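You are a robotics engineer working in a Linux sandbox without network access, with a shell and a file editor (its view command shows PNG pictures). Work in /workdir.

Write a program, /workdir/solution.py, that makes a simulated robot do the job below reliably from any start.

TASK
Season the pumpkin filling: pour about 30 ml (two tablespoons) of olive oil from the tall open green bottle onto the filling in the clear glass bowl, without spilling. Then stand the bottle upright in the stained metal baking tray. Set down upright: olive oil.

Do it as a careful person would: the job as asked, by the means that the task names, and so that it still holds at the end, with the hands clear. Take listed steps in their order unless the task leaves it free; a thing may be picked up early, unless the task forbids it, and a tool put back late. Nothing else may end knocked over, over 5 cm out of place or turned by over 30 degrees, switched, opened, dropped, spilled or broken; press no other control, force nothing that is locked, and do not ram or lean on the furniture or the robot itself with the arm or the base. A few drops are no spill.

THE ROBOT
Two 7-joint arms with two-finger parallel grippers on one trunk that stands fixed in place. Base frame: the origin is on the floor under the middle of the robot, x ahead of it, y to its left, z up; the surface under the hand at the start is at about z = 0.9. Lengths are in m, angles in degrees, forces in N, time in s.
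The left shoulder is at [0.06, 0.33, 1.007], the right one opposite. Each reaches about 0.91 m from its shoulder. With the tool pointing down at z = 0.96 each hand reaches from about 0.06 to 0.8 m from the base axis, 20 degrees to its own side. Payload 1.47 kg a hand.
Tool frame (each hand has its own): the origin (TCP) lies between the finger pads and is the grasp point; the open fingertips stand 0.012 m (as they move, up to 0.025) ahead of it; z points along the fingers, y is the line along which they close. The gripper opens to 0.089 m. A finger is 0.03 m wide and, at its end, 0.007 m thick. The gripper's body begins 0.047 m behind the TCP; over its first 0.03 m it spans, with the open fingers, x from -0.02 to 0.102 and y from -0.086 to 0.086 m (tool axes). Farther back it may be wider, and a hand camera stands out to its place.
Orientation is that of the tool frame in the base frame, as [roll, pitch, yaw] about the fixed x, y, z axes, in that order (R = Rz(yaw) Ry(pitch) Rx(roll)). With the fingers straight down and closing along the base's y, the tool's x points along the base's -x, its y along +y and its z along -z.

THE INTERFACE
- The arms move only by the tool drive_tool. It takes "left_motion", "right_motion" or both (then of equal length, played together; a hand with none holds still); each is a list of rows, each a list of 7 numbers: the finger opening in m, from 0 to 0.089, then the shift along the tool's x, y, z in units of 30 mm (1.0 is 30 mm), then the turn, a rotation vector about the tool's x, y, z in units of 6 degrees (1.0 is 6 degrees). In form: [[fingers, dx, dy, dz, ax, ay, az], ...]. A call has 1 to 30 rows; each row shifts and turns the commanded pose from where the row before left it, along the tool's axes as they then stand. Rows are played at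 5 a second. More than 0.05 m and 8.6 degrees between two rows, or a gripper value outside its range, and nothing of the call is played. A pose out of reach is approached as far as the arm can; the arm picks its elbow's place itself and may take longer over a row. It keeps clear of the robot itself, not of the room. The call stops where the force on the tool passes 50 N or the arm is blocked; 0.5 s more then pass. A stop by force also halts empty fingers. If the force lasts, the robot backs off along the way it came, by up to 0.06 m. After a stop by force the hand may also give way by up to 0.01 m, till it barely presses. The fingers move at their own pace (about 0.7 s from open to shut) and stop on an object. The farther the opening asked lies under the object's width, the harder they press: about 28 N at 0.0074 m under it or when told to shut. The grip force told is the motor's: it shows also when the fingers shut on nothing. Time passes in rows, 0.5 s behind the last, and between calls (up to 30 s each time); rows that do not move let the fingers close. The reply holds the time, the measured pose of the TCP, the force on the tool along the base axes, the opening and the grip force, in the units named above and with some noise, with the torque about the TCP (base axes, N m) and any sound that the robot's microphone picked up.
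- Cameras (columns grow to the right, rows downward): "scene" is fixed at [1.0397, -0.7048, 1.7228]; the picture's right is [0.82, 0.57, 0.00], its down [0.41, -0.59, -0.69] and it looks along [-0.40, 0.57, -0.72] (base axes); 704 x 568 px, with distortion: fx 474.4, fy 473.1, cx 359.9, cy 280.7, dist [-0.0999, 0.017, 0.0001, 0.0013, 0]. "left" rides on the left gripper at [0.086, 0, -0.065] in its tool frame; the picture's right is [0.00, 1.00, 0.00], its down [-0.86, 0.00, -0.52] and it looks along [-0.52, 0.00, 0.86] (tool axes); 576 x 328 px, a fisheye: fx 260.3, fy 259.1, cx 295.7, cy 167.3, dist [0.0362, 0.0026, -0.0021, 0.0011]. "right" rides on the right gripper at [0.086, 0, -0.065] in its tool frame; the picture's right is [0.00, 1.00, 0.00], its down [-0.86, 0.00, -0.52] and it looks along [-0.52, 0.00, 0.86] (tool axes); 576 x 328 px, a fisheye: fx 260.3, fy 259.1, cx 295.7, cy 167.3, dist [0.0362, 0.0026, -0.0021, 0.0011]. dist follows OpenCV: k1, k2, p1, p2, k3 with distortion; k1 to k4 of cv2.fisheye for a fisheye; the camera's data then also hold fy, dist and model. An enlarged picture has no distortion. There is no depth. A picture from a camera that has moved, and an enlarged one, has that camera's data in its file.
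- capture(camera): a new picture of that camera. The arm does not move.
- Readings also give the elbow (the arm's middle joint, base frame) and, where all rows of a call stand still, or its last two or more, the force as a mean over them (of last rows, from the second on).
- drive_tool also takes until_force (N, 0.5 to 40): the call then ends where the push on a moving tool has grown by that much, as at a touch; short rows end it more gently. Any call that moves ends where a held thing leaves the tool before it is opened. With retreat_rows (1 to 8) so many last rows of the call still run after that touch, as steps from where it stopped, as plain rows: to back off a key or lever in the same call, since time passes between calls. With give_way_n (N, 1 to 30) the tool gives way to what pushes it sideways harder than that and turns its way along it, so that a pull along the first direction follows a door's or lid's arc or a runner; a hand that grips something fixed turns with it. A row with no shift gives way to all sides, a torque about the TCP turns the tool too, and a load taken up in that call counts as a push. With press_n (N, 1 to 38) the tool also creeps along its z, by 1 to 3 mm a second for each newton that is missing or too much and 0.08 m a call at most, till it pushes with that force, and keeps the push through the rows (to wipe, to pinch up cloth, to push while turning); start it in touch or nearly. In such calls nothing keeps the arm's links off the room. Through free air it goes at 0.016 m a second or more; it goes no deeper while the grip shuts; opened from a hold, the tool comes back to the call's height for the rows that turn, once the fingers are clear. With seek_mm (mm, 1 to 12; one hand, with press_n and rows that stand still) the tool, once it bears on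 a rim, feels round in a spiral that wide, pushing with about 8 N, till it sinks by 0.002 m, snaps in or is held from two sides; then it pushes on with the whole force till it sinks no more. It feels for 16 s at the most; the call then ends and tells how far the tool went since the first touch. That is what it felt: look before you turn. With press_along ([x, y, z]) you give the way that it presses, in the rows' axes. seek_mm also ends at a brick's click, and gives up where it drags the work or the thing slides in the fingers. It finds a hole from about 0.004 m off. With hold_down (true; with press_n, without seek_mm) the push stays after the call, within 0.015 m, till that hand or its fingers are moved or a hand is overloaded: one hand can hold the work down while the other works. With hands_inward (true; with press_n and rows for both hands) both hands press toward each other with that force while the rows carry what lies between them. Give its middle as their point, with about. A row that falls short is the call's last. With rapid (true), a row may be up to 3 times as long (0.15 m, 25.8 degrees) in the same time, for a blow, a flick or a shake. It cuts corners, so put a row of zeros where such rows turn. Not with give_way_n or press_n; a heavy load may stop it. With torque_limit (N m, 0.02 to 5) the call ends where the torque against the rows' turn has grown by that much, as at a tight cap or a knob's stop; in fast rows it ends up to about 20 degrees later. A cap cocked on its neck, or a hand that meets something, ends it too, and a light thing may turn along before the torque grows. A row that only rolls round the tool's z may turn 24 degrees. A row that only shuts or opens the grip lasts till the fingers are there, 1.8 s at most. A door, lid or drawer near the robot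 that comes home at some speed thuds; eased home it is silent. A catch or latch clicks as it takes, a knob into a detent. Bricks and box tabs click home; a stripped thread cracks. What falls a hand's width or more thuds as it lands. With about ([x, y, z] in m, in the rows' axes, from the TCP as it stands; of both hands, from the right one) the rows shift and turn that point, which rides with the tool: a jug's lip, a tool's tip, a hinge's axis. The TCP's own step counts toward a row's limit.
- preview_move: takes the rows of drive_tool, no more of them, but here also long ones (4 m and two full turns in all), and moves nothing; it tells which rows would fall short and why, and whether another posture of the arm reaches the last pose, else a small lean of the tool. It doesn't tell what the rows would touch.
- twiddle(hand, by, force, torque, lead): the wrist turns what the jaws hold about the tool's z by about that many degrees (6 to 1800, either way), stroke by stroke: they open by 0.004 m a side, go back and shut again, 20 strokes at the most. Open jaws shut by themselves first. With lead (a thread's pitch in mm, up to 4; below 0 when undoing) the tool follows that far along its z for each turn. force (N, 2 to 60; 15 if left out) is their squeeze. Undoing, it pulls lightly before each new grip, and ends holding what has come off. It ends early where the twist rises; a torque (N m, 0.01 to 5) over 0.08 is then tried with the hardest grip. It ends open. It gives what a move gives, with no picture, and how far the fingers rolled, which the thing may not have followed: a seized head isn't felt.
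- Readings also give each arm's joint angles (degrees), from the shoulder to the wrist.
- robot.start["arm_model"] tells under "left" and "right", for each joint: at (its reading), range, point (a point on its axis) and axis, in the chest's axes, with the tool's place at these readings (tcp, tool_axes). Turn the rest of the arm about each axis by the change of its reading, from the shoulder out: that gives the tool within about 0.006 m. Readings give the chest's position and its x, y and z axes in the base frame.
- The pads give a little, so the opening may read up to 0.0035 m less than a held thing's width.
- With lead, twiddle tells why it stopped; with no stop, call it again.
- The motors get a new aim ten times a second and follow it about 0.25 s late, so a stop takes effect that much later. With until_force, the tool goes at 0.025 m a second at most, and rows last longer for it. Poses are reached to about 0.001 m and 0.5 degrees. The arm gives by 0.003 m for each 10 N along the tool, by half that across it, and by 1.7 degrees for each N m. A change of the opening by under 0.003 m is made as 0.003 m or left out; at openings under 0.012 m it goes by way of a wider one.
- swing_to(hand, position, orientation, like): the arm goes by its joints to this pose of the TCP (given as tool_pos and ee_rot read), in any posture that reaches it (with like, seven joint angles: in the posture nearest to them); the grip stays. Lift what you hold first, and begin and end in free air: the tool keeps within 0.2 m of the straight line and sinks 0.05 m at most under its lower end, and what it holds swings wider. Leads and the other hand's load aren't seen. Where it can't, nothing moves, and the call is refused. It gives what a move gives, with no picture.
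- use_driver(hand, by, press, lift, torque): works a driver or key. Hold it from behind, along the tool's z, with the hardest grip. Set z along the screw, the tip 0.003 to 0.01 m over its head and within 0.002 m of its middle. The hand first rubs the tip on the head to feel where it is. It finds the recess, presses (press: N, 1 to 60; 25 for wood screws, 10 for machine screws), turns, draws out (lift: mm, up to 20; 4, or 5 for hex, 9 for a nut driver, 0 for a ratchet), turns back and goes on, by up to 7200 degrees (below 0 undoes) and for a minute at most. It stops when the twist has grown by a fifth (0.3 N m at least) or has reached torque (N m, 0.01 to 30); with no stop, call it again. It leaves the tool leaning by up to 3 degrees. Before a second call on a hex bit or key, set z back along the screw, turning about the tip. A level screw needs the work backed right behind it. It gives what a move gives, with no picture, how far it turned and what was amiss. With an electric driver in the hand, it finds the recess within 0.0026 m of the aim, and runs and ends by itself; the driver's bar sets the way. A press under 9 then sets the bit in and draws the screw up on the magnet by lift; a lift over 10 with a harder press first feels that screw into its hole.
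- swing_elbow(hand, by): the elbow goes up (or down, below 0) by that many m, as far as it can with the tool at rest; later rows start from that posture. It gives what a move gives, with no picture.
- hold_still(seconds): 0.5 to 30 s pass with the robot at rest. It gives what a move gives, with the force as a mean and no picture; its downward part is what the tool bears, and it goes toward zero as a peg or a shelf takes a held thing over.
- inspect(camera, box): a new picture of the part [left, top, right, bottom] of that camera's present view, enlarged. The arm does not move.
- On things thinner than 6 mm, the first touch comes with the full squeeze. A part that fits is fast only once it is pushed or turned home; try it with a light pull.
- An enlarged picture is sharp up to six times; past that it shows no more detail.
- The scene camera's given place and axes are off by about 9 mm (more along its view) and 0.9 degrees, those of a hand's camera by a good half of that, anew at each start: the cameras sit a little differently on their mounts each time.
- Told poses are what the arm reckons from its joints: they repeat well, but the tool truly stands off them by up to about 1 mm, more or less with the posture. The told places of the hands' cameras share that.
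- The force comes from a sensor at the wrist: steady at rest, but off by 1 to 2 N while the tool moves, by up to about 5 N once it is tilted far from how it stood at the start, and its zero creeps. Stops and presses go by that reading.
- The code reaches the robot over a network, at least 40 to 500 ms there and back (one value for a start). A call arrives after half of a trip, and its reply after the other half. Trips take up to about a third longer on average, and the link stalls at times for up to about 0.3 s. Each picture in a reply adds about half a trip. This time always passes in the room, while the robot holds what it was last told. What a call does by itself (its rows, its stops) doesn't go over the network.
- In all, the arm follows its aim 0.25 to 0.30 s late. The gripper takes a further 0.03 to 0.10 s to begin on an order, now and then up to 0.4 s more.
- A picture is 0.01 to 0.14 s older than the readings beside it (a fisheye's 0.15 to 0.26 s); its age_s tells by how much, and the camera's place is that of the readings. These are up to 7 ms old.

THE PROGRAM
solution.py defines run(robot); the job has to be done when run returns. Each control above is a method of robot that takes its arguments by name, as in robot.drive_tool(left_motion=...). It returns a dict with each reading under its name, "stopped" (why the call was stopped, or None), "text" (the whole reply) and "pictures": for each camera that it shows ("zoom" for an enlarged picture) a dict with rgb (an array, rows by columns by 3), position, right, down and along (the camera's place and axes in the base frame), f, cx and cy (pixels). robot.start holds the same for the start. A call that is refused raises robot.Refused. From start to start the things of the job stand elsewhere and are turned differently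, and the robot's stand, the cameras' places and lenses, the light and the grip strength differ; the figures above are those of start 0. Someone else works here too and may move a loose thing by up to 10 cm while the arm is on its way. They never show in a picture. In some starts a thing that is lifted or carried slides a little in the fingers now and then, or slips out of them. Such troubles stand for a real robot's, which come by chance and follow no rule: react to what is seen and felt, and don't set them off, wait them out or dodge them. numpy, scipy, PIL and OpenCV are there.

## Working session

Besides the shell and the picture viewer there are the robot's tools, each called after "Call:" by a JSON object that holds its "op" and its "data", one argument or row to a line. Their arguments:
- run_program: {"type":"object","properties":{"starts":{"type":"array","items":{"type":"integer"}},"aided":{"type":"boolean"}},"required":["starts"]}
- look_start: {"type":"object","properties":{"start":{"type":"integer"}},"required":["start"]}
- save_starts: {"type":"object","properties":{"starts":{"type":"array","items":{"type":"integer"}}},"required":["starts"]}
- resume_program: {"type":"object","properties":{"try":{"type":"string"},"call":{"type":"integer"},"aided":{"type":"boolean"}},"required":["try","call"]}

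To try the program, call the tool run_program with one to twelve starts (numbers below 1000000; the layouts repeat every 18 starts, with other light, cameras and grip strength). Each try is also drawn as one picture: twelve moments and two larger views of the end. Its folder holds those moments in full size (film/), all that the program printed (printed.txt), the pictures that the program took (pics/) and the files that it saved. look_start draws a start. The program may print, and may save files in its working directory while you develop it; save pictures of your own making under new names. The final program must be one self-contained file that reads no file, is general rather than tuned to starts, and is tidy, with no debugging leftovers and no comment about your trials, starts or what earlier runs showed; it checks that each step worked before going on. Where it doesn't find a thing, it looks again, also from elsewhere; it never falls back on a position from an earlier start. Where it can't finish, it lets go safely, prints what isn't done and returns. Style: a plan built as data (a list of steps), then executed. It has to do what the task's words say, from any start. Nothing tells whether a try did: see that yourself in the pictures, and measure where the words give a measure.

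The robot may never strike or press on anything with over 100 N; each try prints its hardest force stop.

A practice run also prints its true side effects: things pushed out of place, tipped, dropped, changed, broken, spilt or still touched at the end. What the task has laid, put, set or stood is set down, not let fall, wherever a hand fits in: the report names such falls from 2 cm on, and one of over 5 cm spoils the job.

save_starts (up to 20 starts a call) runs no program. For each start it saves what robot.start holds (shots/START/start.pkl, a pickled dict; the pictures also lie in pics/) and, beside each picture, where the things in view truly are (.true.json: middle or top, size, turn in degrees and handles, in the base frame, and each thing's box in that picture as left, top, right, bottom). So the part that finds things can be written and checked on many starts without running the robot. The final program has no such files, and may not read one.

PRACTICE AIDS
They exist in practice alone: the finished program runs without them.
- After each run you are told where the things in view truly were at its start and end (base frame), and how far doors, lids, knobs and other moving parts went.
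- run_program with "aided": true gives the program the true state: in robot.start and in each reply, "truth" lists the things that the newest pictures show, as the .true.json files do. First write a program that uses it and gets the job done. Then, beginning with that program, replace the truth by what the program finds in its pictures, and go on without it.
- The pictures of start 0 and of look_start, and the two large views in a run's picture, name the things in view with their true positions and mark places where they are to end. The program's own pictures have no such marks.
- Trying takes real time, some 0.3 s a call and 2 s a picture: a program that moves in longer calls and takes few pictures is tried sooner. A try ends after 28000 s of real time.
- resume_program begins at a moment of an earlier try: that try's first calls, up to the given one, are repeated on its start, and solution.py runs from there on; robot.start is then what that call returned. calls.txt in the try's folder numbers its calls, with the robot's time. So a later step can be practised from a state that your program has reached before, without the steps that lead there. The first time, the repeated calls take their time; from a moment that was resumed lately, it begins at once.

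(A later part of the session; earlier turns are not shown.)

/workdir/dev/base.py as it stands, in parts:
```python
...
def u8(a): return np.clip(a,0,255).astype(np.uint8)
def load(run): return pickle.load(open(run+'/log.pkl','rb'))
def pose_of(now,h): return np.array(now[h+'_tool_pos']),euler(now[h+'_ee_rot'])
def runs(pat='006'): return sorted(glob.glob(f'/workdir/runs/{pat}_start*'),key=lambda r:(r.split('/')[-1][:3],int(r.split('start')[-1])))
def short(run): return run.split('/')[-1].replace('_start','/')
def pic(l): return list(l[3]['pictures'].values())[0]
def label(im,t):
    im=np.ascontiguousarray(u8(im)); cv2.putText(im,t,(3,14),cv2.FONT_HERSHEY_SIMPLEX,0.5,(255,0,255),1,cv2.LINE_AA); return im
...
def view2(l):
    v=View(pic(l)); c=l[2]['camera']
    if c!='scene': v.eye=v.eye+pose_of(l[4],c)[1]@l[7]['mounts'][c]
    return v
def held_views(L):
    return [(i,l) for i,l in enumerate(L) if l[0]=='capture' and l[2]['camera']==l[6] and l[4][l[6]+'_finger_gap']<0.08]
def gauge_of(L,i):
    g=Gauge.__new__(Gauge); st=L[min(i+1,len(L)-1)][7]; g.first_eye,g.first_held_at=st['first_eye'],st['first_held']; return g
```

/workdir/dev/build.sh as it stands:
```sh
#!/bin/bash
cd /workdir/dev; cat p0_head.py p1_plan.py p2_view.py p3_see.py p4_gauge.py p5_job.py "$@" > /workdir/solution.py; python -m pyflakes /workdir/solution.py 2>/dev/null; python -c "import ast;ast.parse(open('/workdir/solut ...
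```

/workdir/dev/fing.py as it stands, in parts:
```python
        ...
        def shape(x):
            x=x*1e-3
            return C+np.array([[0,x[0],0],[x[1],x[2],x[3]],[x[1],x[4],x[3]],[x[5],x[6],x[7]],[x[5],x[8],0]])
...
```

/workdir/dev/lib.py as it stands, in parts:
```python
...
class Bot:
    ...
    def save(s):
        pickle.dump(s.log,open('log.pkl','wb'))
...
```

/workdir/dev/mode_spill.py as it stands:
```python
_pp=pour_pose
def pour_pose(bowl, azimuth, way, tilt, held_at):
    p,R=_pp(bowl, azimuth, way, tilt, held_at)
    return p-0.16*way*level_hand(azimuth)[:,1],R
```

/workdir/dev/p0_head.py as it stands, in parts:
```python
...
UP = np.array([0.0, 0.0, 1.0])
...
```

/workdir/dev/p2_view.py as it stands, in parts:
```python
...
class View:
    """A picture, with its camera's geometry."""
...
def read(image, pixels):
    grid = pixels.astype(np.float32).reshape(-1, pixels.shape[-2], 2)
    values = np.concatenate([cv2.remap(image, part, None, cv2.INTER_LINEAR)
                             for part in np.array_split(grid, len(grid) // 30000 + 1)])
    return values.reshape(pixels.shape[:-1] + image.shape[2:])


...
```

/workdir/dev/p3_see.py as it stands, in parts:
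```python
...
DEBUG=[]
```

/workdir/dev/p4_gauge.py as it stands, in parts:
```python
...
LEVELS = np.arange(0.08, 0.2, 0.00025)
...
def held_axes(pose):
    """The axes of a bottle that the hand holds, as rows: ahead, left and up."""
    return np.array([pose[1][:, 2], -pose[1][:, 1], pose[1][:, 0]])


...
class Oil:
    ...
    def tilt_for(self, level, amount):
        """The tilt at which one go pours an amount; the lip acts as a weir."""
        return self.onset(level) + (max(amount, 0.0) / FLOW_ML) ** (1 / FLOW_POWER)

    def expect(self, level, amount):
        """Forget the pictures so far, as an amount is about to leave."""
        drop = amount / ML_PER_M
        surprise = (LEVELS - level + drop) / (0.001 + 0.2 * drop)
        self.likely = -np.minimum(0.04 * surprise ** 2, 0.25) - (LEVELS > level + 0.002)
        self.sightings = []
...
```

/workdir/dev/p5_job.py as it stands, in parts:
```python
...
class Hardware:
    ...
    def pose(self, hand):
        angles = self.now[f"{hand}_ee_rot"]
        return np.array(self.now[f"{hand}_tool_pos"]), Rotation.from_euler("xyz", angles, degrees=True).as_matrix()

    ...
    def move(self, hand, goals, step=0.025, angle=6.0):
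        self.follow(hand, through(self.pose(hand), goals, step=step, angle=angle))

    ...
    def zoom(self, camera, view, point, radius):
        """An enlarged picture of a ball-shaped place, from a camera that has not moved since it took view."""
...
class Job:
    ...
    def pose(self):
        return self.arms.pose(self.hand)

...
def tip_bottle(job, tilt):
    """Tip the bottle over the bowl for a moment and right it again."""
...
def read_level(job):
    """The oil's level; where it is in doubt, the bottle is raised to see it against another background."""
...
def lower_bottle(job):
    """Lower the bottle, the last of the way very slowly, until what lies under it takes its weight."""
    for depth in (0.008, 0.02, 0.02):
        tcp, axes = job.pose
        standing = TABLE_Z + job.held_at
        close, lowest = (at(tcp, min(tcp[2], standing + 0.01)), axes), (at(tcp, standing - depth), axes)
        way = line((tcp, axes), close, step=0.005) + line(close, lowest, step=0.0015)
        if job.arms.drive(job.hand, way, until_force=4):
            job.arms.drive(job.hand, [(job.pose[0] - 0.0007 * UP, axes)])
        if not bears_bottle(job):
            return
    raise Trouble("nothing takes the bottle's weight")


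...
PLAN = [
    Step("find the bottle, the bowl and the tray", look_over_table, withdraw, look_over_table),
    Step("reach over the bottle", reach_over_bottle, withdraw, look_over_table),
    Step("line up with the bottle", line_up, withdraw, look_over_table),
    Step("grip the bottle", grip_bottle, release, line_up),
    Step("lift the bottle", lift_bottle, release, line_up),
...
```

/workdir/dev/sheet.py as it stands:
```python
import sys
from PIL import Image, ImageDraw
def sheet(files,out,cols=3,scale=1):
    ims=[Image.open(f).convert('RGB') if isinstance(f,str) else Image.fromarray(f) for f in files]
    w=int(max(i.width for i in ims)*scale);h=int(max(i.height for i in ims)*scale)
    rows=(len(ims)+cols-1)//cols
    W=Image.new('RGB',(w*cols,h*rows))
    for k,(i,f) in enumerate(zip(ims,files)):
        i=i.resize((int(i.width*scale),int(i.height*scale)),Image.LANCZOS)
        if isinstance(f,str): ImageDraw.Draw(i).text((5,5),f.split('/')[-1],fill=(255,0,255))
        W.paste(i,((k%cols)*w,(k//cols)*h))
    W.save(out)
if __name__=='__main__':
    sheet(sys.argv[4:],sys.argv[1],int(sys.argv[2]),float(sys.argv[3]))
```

View /tmp/v1.png

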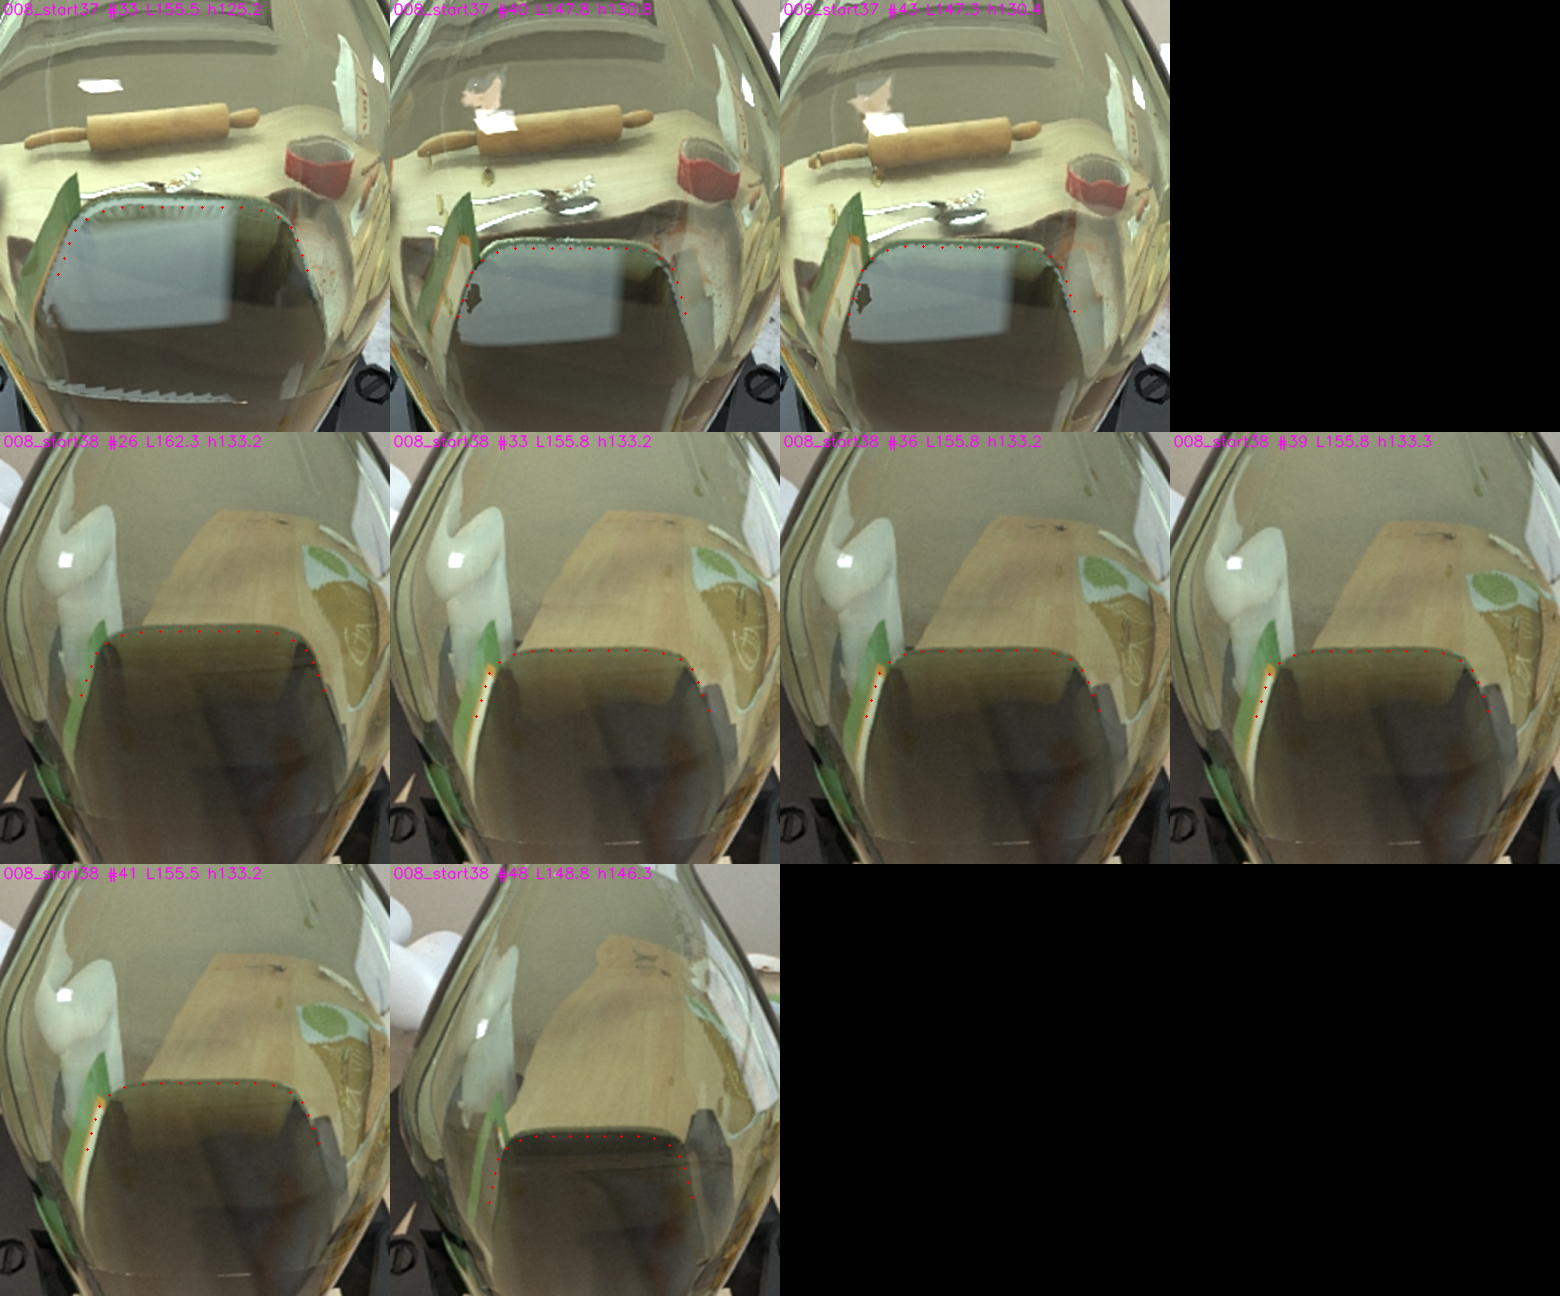

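```bash
cd /workdir/dev; python - <<'EOF'
exec(open('base.py').read())
for run in ['008_start38','006_start18','005_start0','003_start0']:
    try: L=load('/workdir/runs/'+run)
    except Exception as e: print(e); continue
    for l in L:
        if l[0]=='inspect': p=pic(l); print(run,l[2],p['rgb'].shape,p['f'],p['cx'],p['cy'])
EOF
ls /workdir/runs
```

```text
008_start38 {'camera': 'right', 'box': [137, 106, 302, 272]} (576, 576, 3) 764.0 556.1 207.2
008_start38 {'camera': 'left', 'box': [307, 95, 441, 229]} (576, 576, 3) 978.3 -42.8 311.2
006_start18 {'camera': 'right', 'box': [188, 59, 314, 185]} (576, 576, 3) 1068.6 495.0 498.6
006_start18 {'camera': 'left', 'box': [204, 111, 361, 269]} (576, 576, 3) 876.4 338.8 200.3
006_start18 {'camera': 'scene', 'box': [162, 172, 268, 279]} (570, 704, 3) 3379.4 1119.0 578.6
006_start18 {'camera': 'left', 'box': [192, 64, 249, 121]} (576, 576, 3) 2148.8 957.4 957.4
006_start18 {'camera': 'scene', 'box': [162, 172, 268, 279]} (570, 704, 3) 3379.4 1119.0 578.6
006_start18 {'camera': 'left', 'box': [192, 64, 249, 121]} (576, 576, 3) 2148.8 957.4 957.4
[Errno 2] No such file or directory: '/workdir/runs/005_start0/log.pkl'
[Errno 2] No such file or directory: '/workdir/runs/003_start0/log.pkl'
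002_start0
003_start4
004_start22
004_start4
004_start40
004_start58
004_start76
004_start94
005_start58
006_start18
006_start19
006_start20
006_start21
006_start23
006_start24
006_start25
006_start26
006_start27
006_start28
006_start29
006_start30
007_start33
007_start34
007_start36
007_start45
008_start37
008_start38
```

```bash
cd /workdir/dev; sed -i 's/job.pose\[0\] - 0.0007 \* UP/job.pose[0] - 0.0015 * UP/' p5_job.py; cat > mode_cal.py <<'EOF'
_ch=check_hold
def check_hold(job, slide_limit=np.inf):
    view=_ch(job,slide_limit)
    eye=DEBUG[-1][0]; ax=held_axes(job.pose)
    lv=job.oil.level()[0]
    job.arms.zoom(job.hand,view,view.eye+(np.array([0.026,0,lv-0.004])-eye)@ax,0.033)
    return view
def pour(job):
    oil, level = job.oil, read_level(job)
    wanted=(10,17,24,30)[int(abs(job.arms.robot.start['pictures']['scene']['f'])*10)%4]
    tilt = oil.tilt_for(level, wanted); oil.expect(level, wanted); job.pulses+=1
    tip_bottle(job, tilt); check_hold(job); read_level(job)
    print(f'wanted {wanted} tilt {tilt:.2f} est {job.poured:.1f}')
    for k in range(2):
        tcp, axes = job.pose
        job.arms.move(job.hand, [(tcp + 0.025 * UP, axes)], step=0.01); check_hold(job)
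    job.poured=99
PLAN[6]=replace(PLAN[6],action=pour)
EOF
./build.sh aid2.py mode_spill.py mode_cal.py
```

```text
1321 /workdir/solution.py
```

Call:
{"op": "run_program", "data": {
  "starts": [39,40,41,42,43,44,46,47,48,49,50,51],
  "aided": true
}}

```text
start 39: the program ran to its end; ended at 83 s after 64 calls; force stops 0; side effects: spilled 23 ml or g; something was spilt; picture: runs/009_start39/film.png
truly, at the start (base frame, m): olive oil bottle middle [0.325, -0.011, 1.044], turned -122.0 degrees; glass mixing bowl middle [0.703, 0.052, 0.951], turned -90.0 degrees; baking tray top [0.689, -0.31, 0.902], turned -89.0 degrees; lid middle [0.4, -0.35, 0.91], turned -90.0 degrees
truly, at the end (base frame, m): olive oil bottle middle [0.673, -0.259, 1.046], turned -61.0 degrees; glass mixing bowl middle [0.703, 0.052, 0.951], turned -90.0 degrees; baking tray top [0.689, -0.31, 0.902], turned -89.0 degrees; stained baking tray middle [0.689, -0.31, 0.912], turned -89.0 degrees; pumpkin filling middle [0.698, 0.051, 0.932]; lid middle [0.4, -0.35, 0.91], turned -90.0 degrees
L 168.5 m 0.32 n 3 held 130
L 160.5 m 0.48 n 1 held 130
wanted 24 tilt 86.01 est 22.8
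Done: about 99 ml poured, and the bottle stands in the tray.
t 83.0 left

start 40: the program ran to its end; ended at 108 s after 70 calls; force stops 0; side effects: spilled 15 ml or g; something was spilt; picture: runs/009_start40/film.png
truly, at the start (base frame, m): olive oil bottle middle [0.434, -0.065, 1.044], turned 70.0 degrees; glass mixing bowl middle [0.703, 0.102, 0.951], turned -90.0 degrees; baking tray top [0.689, -0.26, 0.902], turned -89.0 degrees; lid middle [0.4, -0.3, 0.91], turned -90.0 degrees; pumpkin filling middle [0.698, 0.101, 0.932]
truly, at the end (base frame, m): olive oil bottle middle [0.69, -0.273, 1.046], turned 87.0 degrees; glass mixing bowl middle [0.703, 0.102, 0.951], turned -90.0 degrees; baking tray top [0.689, -0.26, 0.902], turned -89.0 degrees; stained baking tray middle [0.689, -0.26, 0.912], turned -89.0 degrees; piece of pasta dough middle [0.688, -0.595, 0.917]; piece of pasta dough middle [0.569, -0.58, 0.916]; egg middle [0.816, -0.618, 0.928], turned 107.0 degrees; tablespoon middle [0.925, -0.26, 0.909], turned -86.0 degrees; burnt pumpkin scrap middle [0.782, -0.126, 0.904], turned -90.0 degrees; lid middle [0.4, -0.3, 0.91], turned -90.0 degrees; piece of pasta dough middle [0.682, -0.689, 0.917]; china egg rest middle [0.815, -0.65, 0.907], turned -90.0 degrees; ramekin middle [0.94, -0.56, 0.923], turned -90.0 degrees; piece of pasta dough middle [0.573, -0.683, 0.916]; fork middle [0.985, -0.27, 0.911], turned -93.0 degrees
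L 143.8 m 0.17 n 4 held 139
L 137.5 m 0.46 n 1 held 149
wanted 17 tilt 87.39 est 17.8
Done: about 99 ml poured, and the bottle stands in the tray.
t 107.7 right

start 41: the program ran to its end; ended at 83 s after 65 calls; force stops 0; side effects: spilled 18 ml or g; something was spilt; picture: runs/009_start41/film.png
truly, at the start (base frame, m): olive oil bottle middle [0.496, 0.082, 1.044], turned -114.0 degrees; glass mixing bowl middle [0.702, 0.102, 0.951], turned -90.0 degrees; baking tray top [0.689, -0.26, 0.902], turned -89.0 degrees; lid middle [0.4, -0.3, 0.91], turned -90.0 degrees
truly, at the end (base frame, m): olive oil bottle middle [0.675, -0.232, 1.046], turned -95.0 degrees; glass mixing bowl middle [0.702, 0.102, 0.951], turned -90.0 degrees; baking tray top [0.689, -0.26, 0.902], turned -89.0 degrees; stained baking tray middle [0.689, -0.26, 0.912], turned -89.0 degrees; piece of pasta dough middle [0.689, -0.594, 0.917]; piece of pasta dough middle [0.569, -0.58, 0.916]; lid middle [0.4, -0.3, 0.91], turned -90.0 degrees; burnt pumpkin scrap middle [0.782, -0.126, 0.904], turned -90.0 degrees; tablespoon middle [0.925, -0.26, 0.909], turned -86.0 degrees; egg middle [0.816, -0.617, 0.928], turned 107.0 degrees
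L 144.5 m 0.38 n 3 held 126
L 137.8 m 0.32 n 1 held 125
wanted 24 tilt 87.84 est 19.2
Done: about 99 ml poured, and the bottle stands in the tray.
t 83.2 right

start 42: the program ran to its end; ended at 107 s after 66 calls; force stops 0; side effects: spilled 25 ml or g; something was spilt; picture: runs/009_start42/film.png
truly, at the start (base frame, m): olive oil bottle middle [0.261, -0.146, 1.044], turned 72.0 degrees; glass mixing bowl middle [0.703, 0.152, 0.951], turned -90.0 degrees; baking tray top [0.689, -0.21, 0.902], turned -89.0 degrees; lid middle [0.4, -0.25, 0.91], turned -90.0 degrees; stained baking tray middle [0.689, -0.21, 0.912], turned -89.0 degrees
truly, at the end (base frame, m): olive oil bottle middle [0.673, -0.11, 1.046], turned 134.0 degrees; glass mixing bowl middle [0.703, 0.152, 0.951], turned -90.0 degrees; baking tray top [0.689, -0.21, 0.902], turned -89.0 degrees; pumpkin filling middle [0.698, 0.151, 0.932]; burnt pumpkin scrap middle [0.782, -0.076, 0.904], turned -90.0 degrees; stained baking tray middle [0.689, -0.21, 0.912], turned -89.0 degrees; lid middle [0.4, -0.25, 0.91], turned -90.0 degrees; pasta machine crank middle [0.238, -0.702, 0.978], turned to 0.0 degrees (shut 0.0, open 360.0); pasta machine geared roller middle [0.275, -0.729, 0.998], turned to 0.0 degrees (shut 0.0, open 360.0)
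truly, parts that move: pasta machine crank turns from 0 (shut) to 360 (open) degrees: 0 at the start, 0 to 0 on the way, 0 at the end; pasta machine geared roller turns from 0 (shut) to 360 (open) degrees: 0 at the start, 0 to 0 on the way, 0 at the end
L 181.3 m 0.36 n 3 held 125
L 173.0 m 0.38 n 1 held 125
wanted 24 tilt 85.04 est 23.5
Done: about 99 ml poured, and the bottle stands in the tray.
t 106.8 left

start 43: the program ran to its end; ended at 94 s after 72 calls; force stops 0; side effects: spilled 33 ml or g; something was spilt; picture: runs/009_start43/film.png
truly, at the start (base frame, m): olive oil bottle middle [0.242, 0.03, 1.044], turned -43.0 degrees; glass mixing bowl middle [0.655, 0.158, 0.951], turned 90.0 degrees; baking tray top [0.689, -0.21, 0.902], turned -89.0 degrees; lid middle [0.4, -0.25, 0.91], turned -90.0 degrees; pumpkin filling middle [0.659, 0.158, 0.932]; stained baking tray middle [0.689, -0.21, 0.912], turned -89.0 degrees
truly, at the end (base frame, m): olive oil bottle middle [0.674, -0.206, 1.046], turned -83.0 degrees; glass mixing bowl middle [0.655, 0.158, 0.951], turned 90.0 degrees; baking tray top [0.689, -0.21, 0.902], turned -89.0 degrees; stained baking tray middle [0.689, -0.21, 0.912], turned -89.0 degrees; piece of pasta dough middle [0.688, -0.545, 0.917]; piece of pasta dough middle [0.569, -0.53, 0.916]; tablespoon middle [0.925, -0.21, 0.909], turned -86.0 degrees; burnt pumpkin scrap middle [0.782, -0.076, 0.904], turned -90.0 degrees; egg middle [0.816, -0.568, 0.928], turned 107.0 degrees; lid middle [0.4, -0.25, 0.91], turned -90.0 degrees; fork middle [0.985, -0.22, 0.911], turned -93.0 degrees; ramekin middle [0.94, -0.51, 0.923], turned -90.0 degrees; china egg rest middle [0.815, -0.6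, 0.907], turned -90.0 degrees; piece of pasta dough middle [0.682, -0.639, 0.917]; piece of pasta dough middle [0.573, -0.633, 0.916]; egg middle [0.816, -0.64, 0.928], turned 107.0 degrees
truly, parts that move: pasta machine crank turns from 0 (shut) to 360 (open) degrees: 0 at the start, 0 to 0 on the way, 0 at the end; pasta machine geared roller turns from 0 (shut) to 360 (open) degrees: 0 at the start, 0 to 0 on the way, 0 at the end
L 181.0 m 0.39 n 4 held 125
L 169.5 m 0.41 n 1 held 125
wanted 30 tilt 85.43 est 32.8
Done: about 99 ml poured, and the bottle stands in the tray.
t 93.9 right

start 44: the program ran to its end; ended at 89 s after 65 calls; force stops 0; side effects: spilled 23 ml or g; something was spilt; picture: runs/009_start44/film.png
truly, at the start (base frame, m): olive oil bottle middle [0.495, 0.026, 1.044], turned 66.0 degrees; glass mixing bowl middle [0.683, 0.105, 0.951], turned -3.0 degrees; baking tray top [0.739, -0.26, 0.902], turned -89.0 degrees; lid middle [0.45, -0.3, 0.91], turned -90.0 degrees
truly, at the end (base frame, m): olive oil bottle middle [0.725, -0.266, 1.046], turned 84.0 degrees; glass mixing bowl middle [0.683, 0.105, 0.951], turned -3.0 degrees; baking tray top [0.739, -0.26, 0.902], turned -89.0 degrees; stained baking tray middle [0.739, -0.26, 0.912], turned -89.0 degrees; piece of pasta dough middle [0.739, -0.594, 0.917]; piece of pasta dough middle [0.619, -0.58, 0.916]; lid middle [0.45, -0.3, 0.91], turned -90.0 degrees; egg middle [0.866, -0.617, 0.928], turned 107.0 degrees; tablespoon middle [0.975, -0.26, 0.909], turned -86.0 degrees; burnt pumpkin scrap middle [0.832, -0.126, 0.904], turned -90.0 degrees; piece of pasta dough middle [0.732, -0.689, 0.917]; piece of pasta dough middle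 [0.623, -0.683, 0.916]; china egg rest middle [0.865, -0.65, 0.907], turned -90.0 degrees; ramekin middle [0.99, -0.56, 0.923], turned -90.0 degrees; fork middle [1.035, -0.27, 0.911], turned -93.0 degrees
L 175.8 m 0.44 n 3 held 129
L 168.3 m 0.40 n 1 held 129
wanted 24 tilt 85.46 est 21.4
Done: about 99 ml poured, and the bottle stands in the tray.
t 89.3 right

start 46: the program ran to its end; ended at 103 s after 71 calls; force stops 0; side effects: spilled 24 ml or g; something was spilt; picture: runs/009_start46/film.png
truly, at the start (base frame, m): olive oil bottle middle [0.471, -0.116, 1.044], turned -106.0 degrees; glass mixing bowl middle [0.752, 0.102, 0.951], turned -90.0 degrees; baking tray top [0.739, -0.26, 0.902], turned -89.0 degrees; lid middle [0.45, -0.3, 0.91], turned -90.0 degrees
truly, at the end (base frame, m): olive oil bottle middle [0.722, -0.235, 1.046], turned -107.0 degrees; glass mixing bowl middle [0.752, 0.102, 0.951], turned -90.0 degrees; baking tray top [0.739, -0.26, 0.902], turned -89.0 degrees; stained baking tray middle [0.739, -0.26, 0.912], turned -89.0 degrees; piece of pasta dough middle [0.619, -0.58, 0.916]; lid middle [0.45, -0.3, 0.91], turned -90.0 degrees; piece of pasta dough middle [0.739, -0.594, 0.917]; burnt pumpkin scrap middle [0.832, -0.126, 0.904], turned -90.0 degrees; tablespoon middle [0.975, -0.26, 0.909], turned -86.0 degrees; egg middle [0.866, -0.617, 0.928], turned 107.0 degrees
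L 141.8 m 0.37 n 4 held 126
L 133.5 m 0.19 n 1 held 126
wanted 24 tilt 88.05 est 23.5
Done: about 99 ml poured, and the bottle stands in the tray.
t 102.9 right

start 47: the program ran to its end; ended at 97 s after 77 calls; force stops 0; side effects: spilled 21 ml or g; something was spilt; picture: runs/009_start47/film.png
truly, at the start (base frame, m): olive oil bottle middle [0.215, -0.009, 1.044], turned 108.0 degrees; glass mixing bowl middle [0.703, 0.102, 0.951], turned -90.0 degrees; baking tray top [0.685, -0.289, 0.902], turned -97.0 degrees; lid middle [0.4, -0.3, 0.91], turned -90.0 degrees
truly, at the end (base frame, m): olive oil bottle middle [0.677, -0.25, 1.046], turned -137.0 degrees; glass mixing bowl middle [0.703, 0.102, 0.951], turned -90.0 degrees; baking tray top [0.685, -0.289, 0.902], turned -97.0 degrees; stained baking tray middle [0.685, -0.289, 0.912], turned -97.0 degrees; burnt pumpkin scrap middle [0.796, -0.168, 0.904], turned -98.0 degrees; lid middle [0.4, -0.3, 0.91], turned -90.0 degrees; pumpkin filling middle [0.698, 0.101, 0.932]
L 164.8 m 0.18 n 5 held 125 label
L 154.8 m 0.18 n 1 held 125 label
wanted 24 tilt 86.30 est 28.5
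Done: about 99 ml poured, and the bottle stands in the tray.
t 97.0 left

start 48: the program ran to its end; ended at 91 s after 73 calls; force stops 0; side effects: spilled 25 ml or g; something was spilt; picture: runs/009_start48/film.png
truly, at the start (base frame, m): olive oil bottle middle [0.403, 0.104, 1.044], turned 76.0 degrees; glass mixing bowl middle [0.702, 0.102, 0.951], turned -90.0 degrees; baking tray top [0.684, -0.295, 0.902], turned 97.0 degrees; lid middle [0.4, -0.3, 0.91], turned -90.0 degrees
truly, at the end (base frame, m): olive oil bottle middle [0.684, -0.295, 1.046], turned 56.0 degrees; glass mixing bowl middle [0.702, 0.102, 0.951], turned -90.0 degrees; baking tray top [0.684, -0.295, 0.902], turned 97.0 degrees; burnt pumpkin scrap middle [0.604, -0.438, 0.904], turned 96.0 degrees; stained baking tray middle [0.684, -0.295, 0.912], turned 97.0 degrees; piece of pasta dough middle [0.569, -0.58, 0.916]; piece of pasta dough middle [0.689, -0.594, 0.917]; lid middle [0.4, -0.3, 0.91], turned -90.0 degrees; egg middle [0.816, -0.617, 0.928], turned 107.0 degrees; piece of pasta dough middle [0.573, -0.683, 0.916]; piece of pasta dough middle [0.682, -0.689, 0.917]
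L 141.8 m 0.09 n 3 held 124
L 132.3 m 0.04 n 3 held 124
wanted 24 tilt 88.05 est 27.1
Done: about 99 ml poured, and the bottle stands in the tray.
t 90.6 right

start 49: the program ran to its end; ended at 125 s after 72 calls; force stops 0; side effects: spilled 10 ml or g; something was spilt; picture: runs/009_start49/film.png
truly, at the start (base frame, m): olive oil bottle middle [0.428, 0.041, 1.044], turned 2.0 degrees; glass mixing bowl middle [0.752, 0.152, 0.951], turned -90.0 degrees; baking tray top [0.725, -0.223, 0.902], turned -81.0 degrees; lid middle [0.45, -0.25, 0.91], turned -90.0 degrees
truly, at the end (base frame, m): olive oil bottle middle [0.713, -0.213, 1.046], turned -15.0 degrees; glass mixing bowl middle [0.752, 0.152, 0.951], turned -90.0 degrees; baking tray top [0.725, -0.223, 0.902], turned -80.0 degrees; stained baking tray middle [0.725, -0.223, 0.912], turned -80.0 degrees; lid middle [0.45, -0.25, 0.91], turned -90.0 degrees; burnt pumpkin scrap middle [0.798, -0.076, 0.904], turned -82.0 degrees
truly, parts that move: pasta machine crank turns from 0 (shut) to 360 (open) degrees: 0 at the start, 0 to 0 on the way, 0 at the end; pasta machine geared roller turns from 0 (shut) to 360 (open) degrees: 0 at the start, 0 to 0 on the way, 0 at the end
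L 167.0 m 0.22 n 4 held 133
L 162.8 m 0.38 n 1 held 136
wanted 10 tilt 84.98 est 12.1
Done: about 99 ml poured, and the bottle stands in the tray.
t 124.4 right

start 50: the program ran to its end; ended at 99 s after 72 calls; force stops 0; side effects: spilled 23 ml or g; something was spilt; picture: runs/009_start50/film.png
truly, at the start (base frame, m): olive oil bottle middle [0.466, 0.033, 1.044], turned -145.0 degrees; glass mixing bowl middle [0.703, 0.102, 0.951], turned -90.0 degrees; baking tray top [0.696, -0.298, 0.902], turned 95.0 degrees; lid middle [0.4, -0.3, 0.91], turned -90.0 degrees
truly, at the end (base frame, m): olive oil bottle middle [0.683, -0.27, 1.046], turned 154.0 degrees; glass mixing bowl middle [0.703, 0.102, 0.951], turned -90.0 degrees; stained baking tray middle [0.696, -0.298, 0.912], turned 95.0 degrees; lid middle [0.4, -0.3, 0.91], turned -90.0 degrees; burnt pumpkin scrap middle [0.612, -0.439, 0.904], turned 94.0 degrees
L 162.5 m 0.20 n 4 held 130
L 155.3 m 0.24 n 1 held 142
wanted 24 tilt 86.47 est 20.7
Done: about 99 ml poured, and the bottle stands in the tray.
t 99.4 right

start 51: the program ran to its end; ended at 83 s after 65 calls; force stops 0; side effects: spilled 25 ml or g; something was spilt; picture: runs/009_start51/film.png
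truly, at the start (base frame, m): olive oil bottle middle [0.274, 0.033, 1.044], turned 32.0 degrees; glass mixing bowl middle [0.603, 0.056, 0.951], turned -4.0 degrees; baking tray top [0.689, -0.31, 0.902], turned -89.0 degrees; lid middle [0.4, -0.35, 0.91], turned -90.0 degrees; pumpkin filling middle [0.603, 0.052, 0.932]
truly, at the end (base frame, m): olive oil bottle middle [0.686, -0.302, 1.046], turned -29.0 degrees; glass mixing bowl middle [0.603, 0.056, 0.951], turned -4.0 degrees; baking tray top [0.689, -0.31, 0.902], turned -89.0 degrees; stained baking tray middle [0.689, -0.31, 0.912], turned -89.0 degrees; piece of pasta dough middle [0.569, -0.63, 0.916]; lid middle [0.4, -0.35, 0.91], turned -90.0 degrees; piece of pasta dough middle [0.688, -0.645, 0.917]; burnt pumpkin scrap middle [0.782, -0.176, 0.904], turned -90.0 degrees
L 152.0 m 0.29 n 3 held 126 label
L 142.8 m 0.13 n 1 held 126 label
wanted 30 tilt 87.63 est 26.4
Done: about 99 ml poured, and the bottle stands in the tray.
t 83.2 right
```

```bash
cd /workdir/dev; cat > zdata.py <<'EOF'
exec(open('base.py').read())
import re
TRUE=json.load(open('true_ml.json'))
out=[]
for run in runs('009')+runs('01[0-9]'):
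    if short(run) not in TRUE: continue
    L=load(run); tips=[i for i,l in enumerate(L) if 'tip_bottle' in l[1]]
    for i,l in held_views(L):
        if i+1<len(L) and L[i+1][0]=='inspect':
            v=view2(l); pose=pose_of(l[4],l[6]); g=gauge_of(L,i); r=g.read(v,pose); eye=DEBUG[-1][0]
            t=l[5].get('olive oil bottle'); th=0.144-(pose[1].T@(np.array(t['centre'])-pose[0]))[0] if t else None
            z=view2(L[i+1]); z.rgb=u8(z.rgb); v.rgb=u8(v.rgb)
            out.append(dict(run=short(run),i=i,after=i>tips[0],v=v.__dict__,z=z.__dict__,pose=pose,eye=eye,held=r[0],true_held=th,scores=r[1],label=l[7]['label'],ml=TRUE[short(run)],first_eye=g.first_eye))
pickle.dump(out,open('zdata.pkl','wb')); print(len(out))
EOF
cat > true_ml.json <<'EOF'
{"009/39":23,"009/40":15,"009/41":18,"009/42":25,"009/43":33,"009/44":23,"009/46":24,"009/47":21,"009/48":25,"009/49":10,"009/50":23,"009/51":25}
EOF
python zdata.py; cat >> base.py <<'EOF'
def mk(d):
    v=View.__new__(View); v.__dict__.update(d); v.rgb=np.float32(v.rgb); return v
EOF
cat > v3.py <<'EOF'
exec(open('base.py').read())
D=pickle.load(open('zdata.pkl','rb'))
rs=sorted({d['run'] for d in D})[int(sys.argv[1]):int(sys.argv[2])]; rows=[]
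for r in rs:
    ds=[d for d in D if d['run']==r]; b=[d for d in ds if not d['after']]; a=[d for d in ds if d['after']]
    rows.append(np.hstack([label(cv2.resize(d['z']['rgb'][60:460],None,fx=0.7,fy=0.7,interpolation=cv2.INTER_AREA)*1.3,f"{r} #{d['i']} {1000*LEVELS[d['scores'].argmax()]:.1f}") if d['z']['rgb'].shape[:2]==(576,576) else label(cv2.resize(d['z']['rgb'],(403,280)),'odd') for d in (b[0],b[-1],a[0],a[-1])]))
Image.fromarray(np.vstack(rows)).save(sys.argv[3])
EOF
python v3.py 0 6 /tmp/v3a.png; python v3.py 6 12 /tmp/v3b.png
```

```text
93
```

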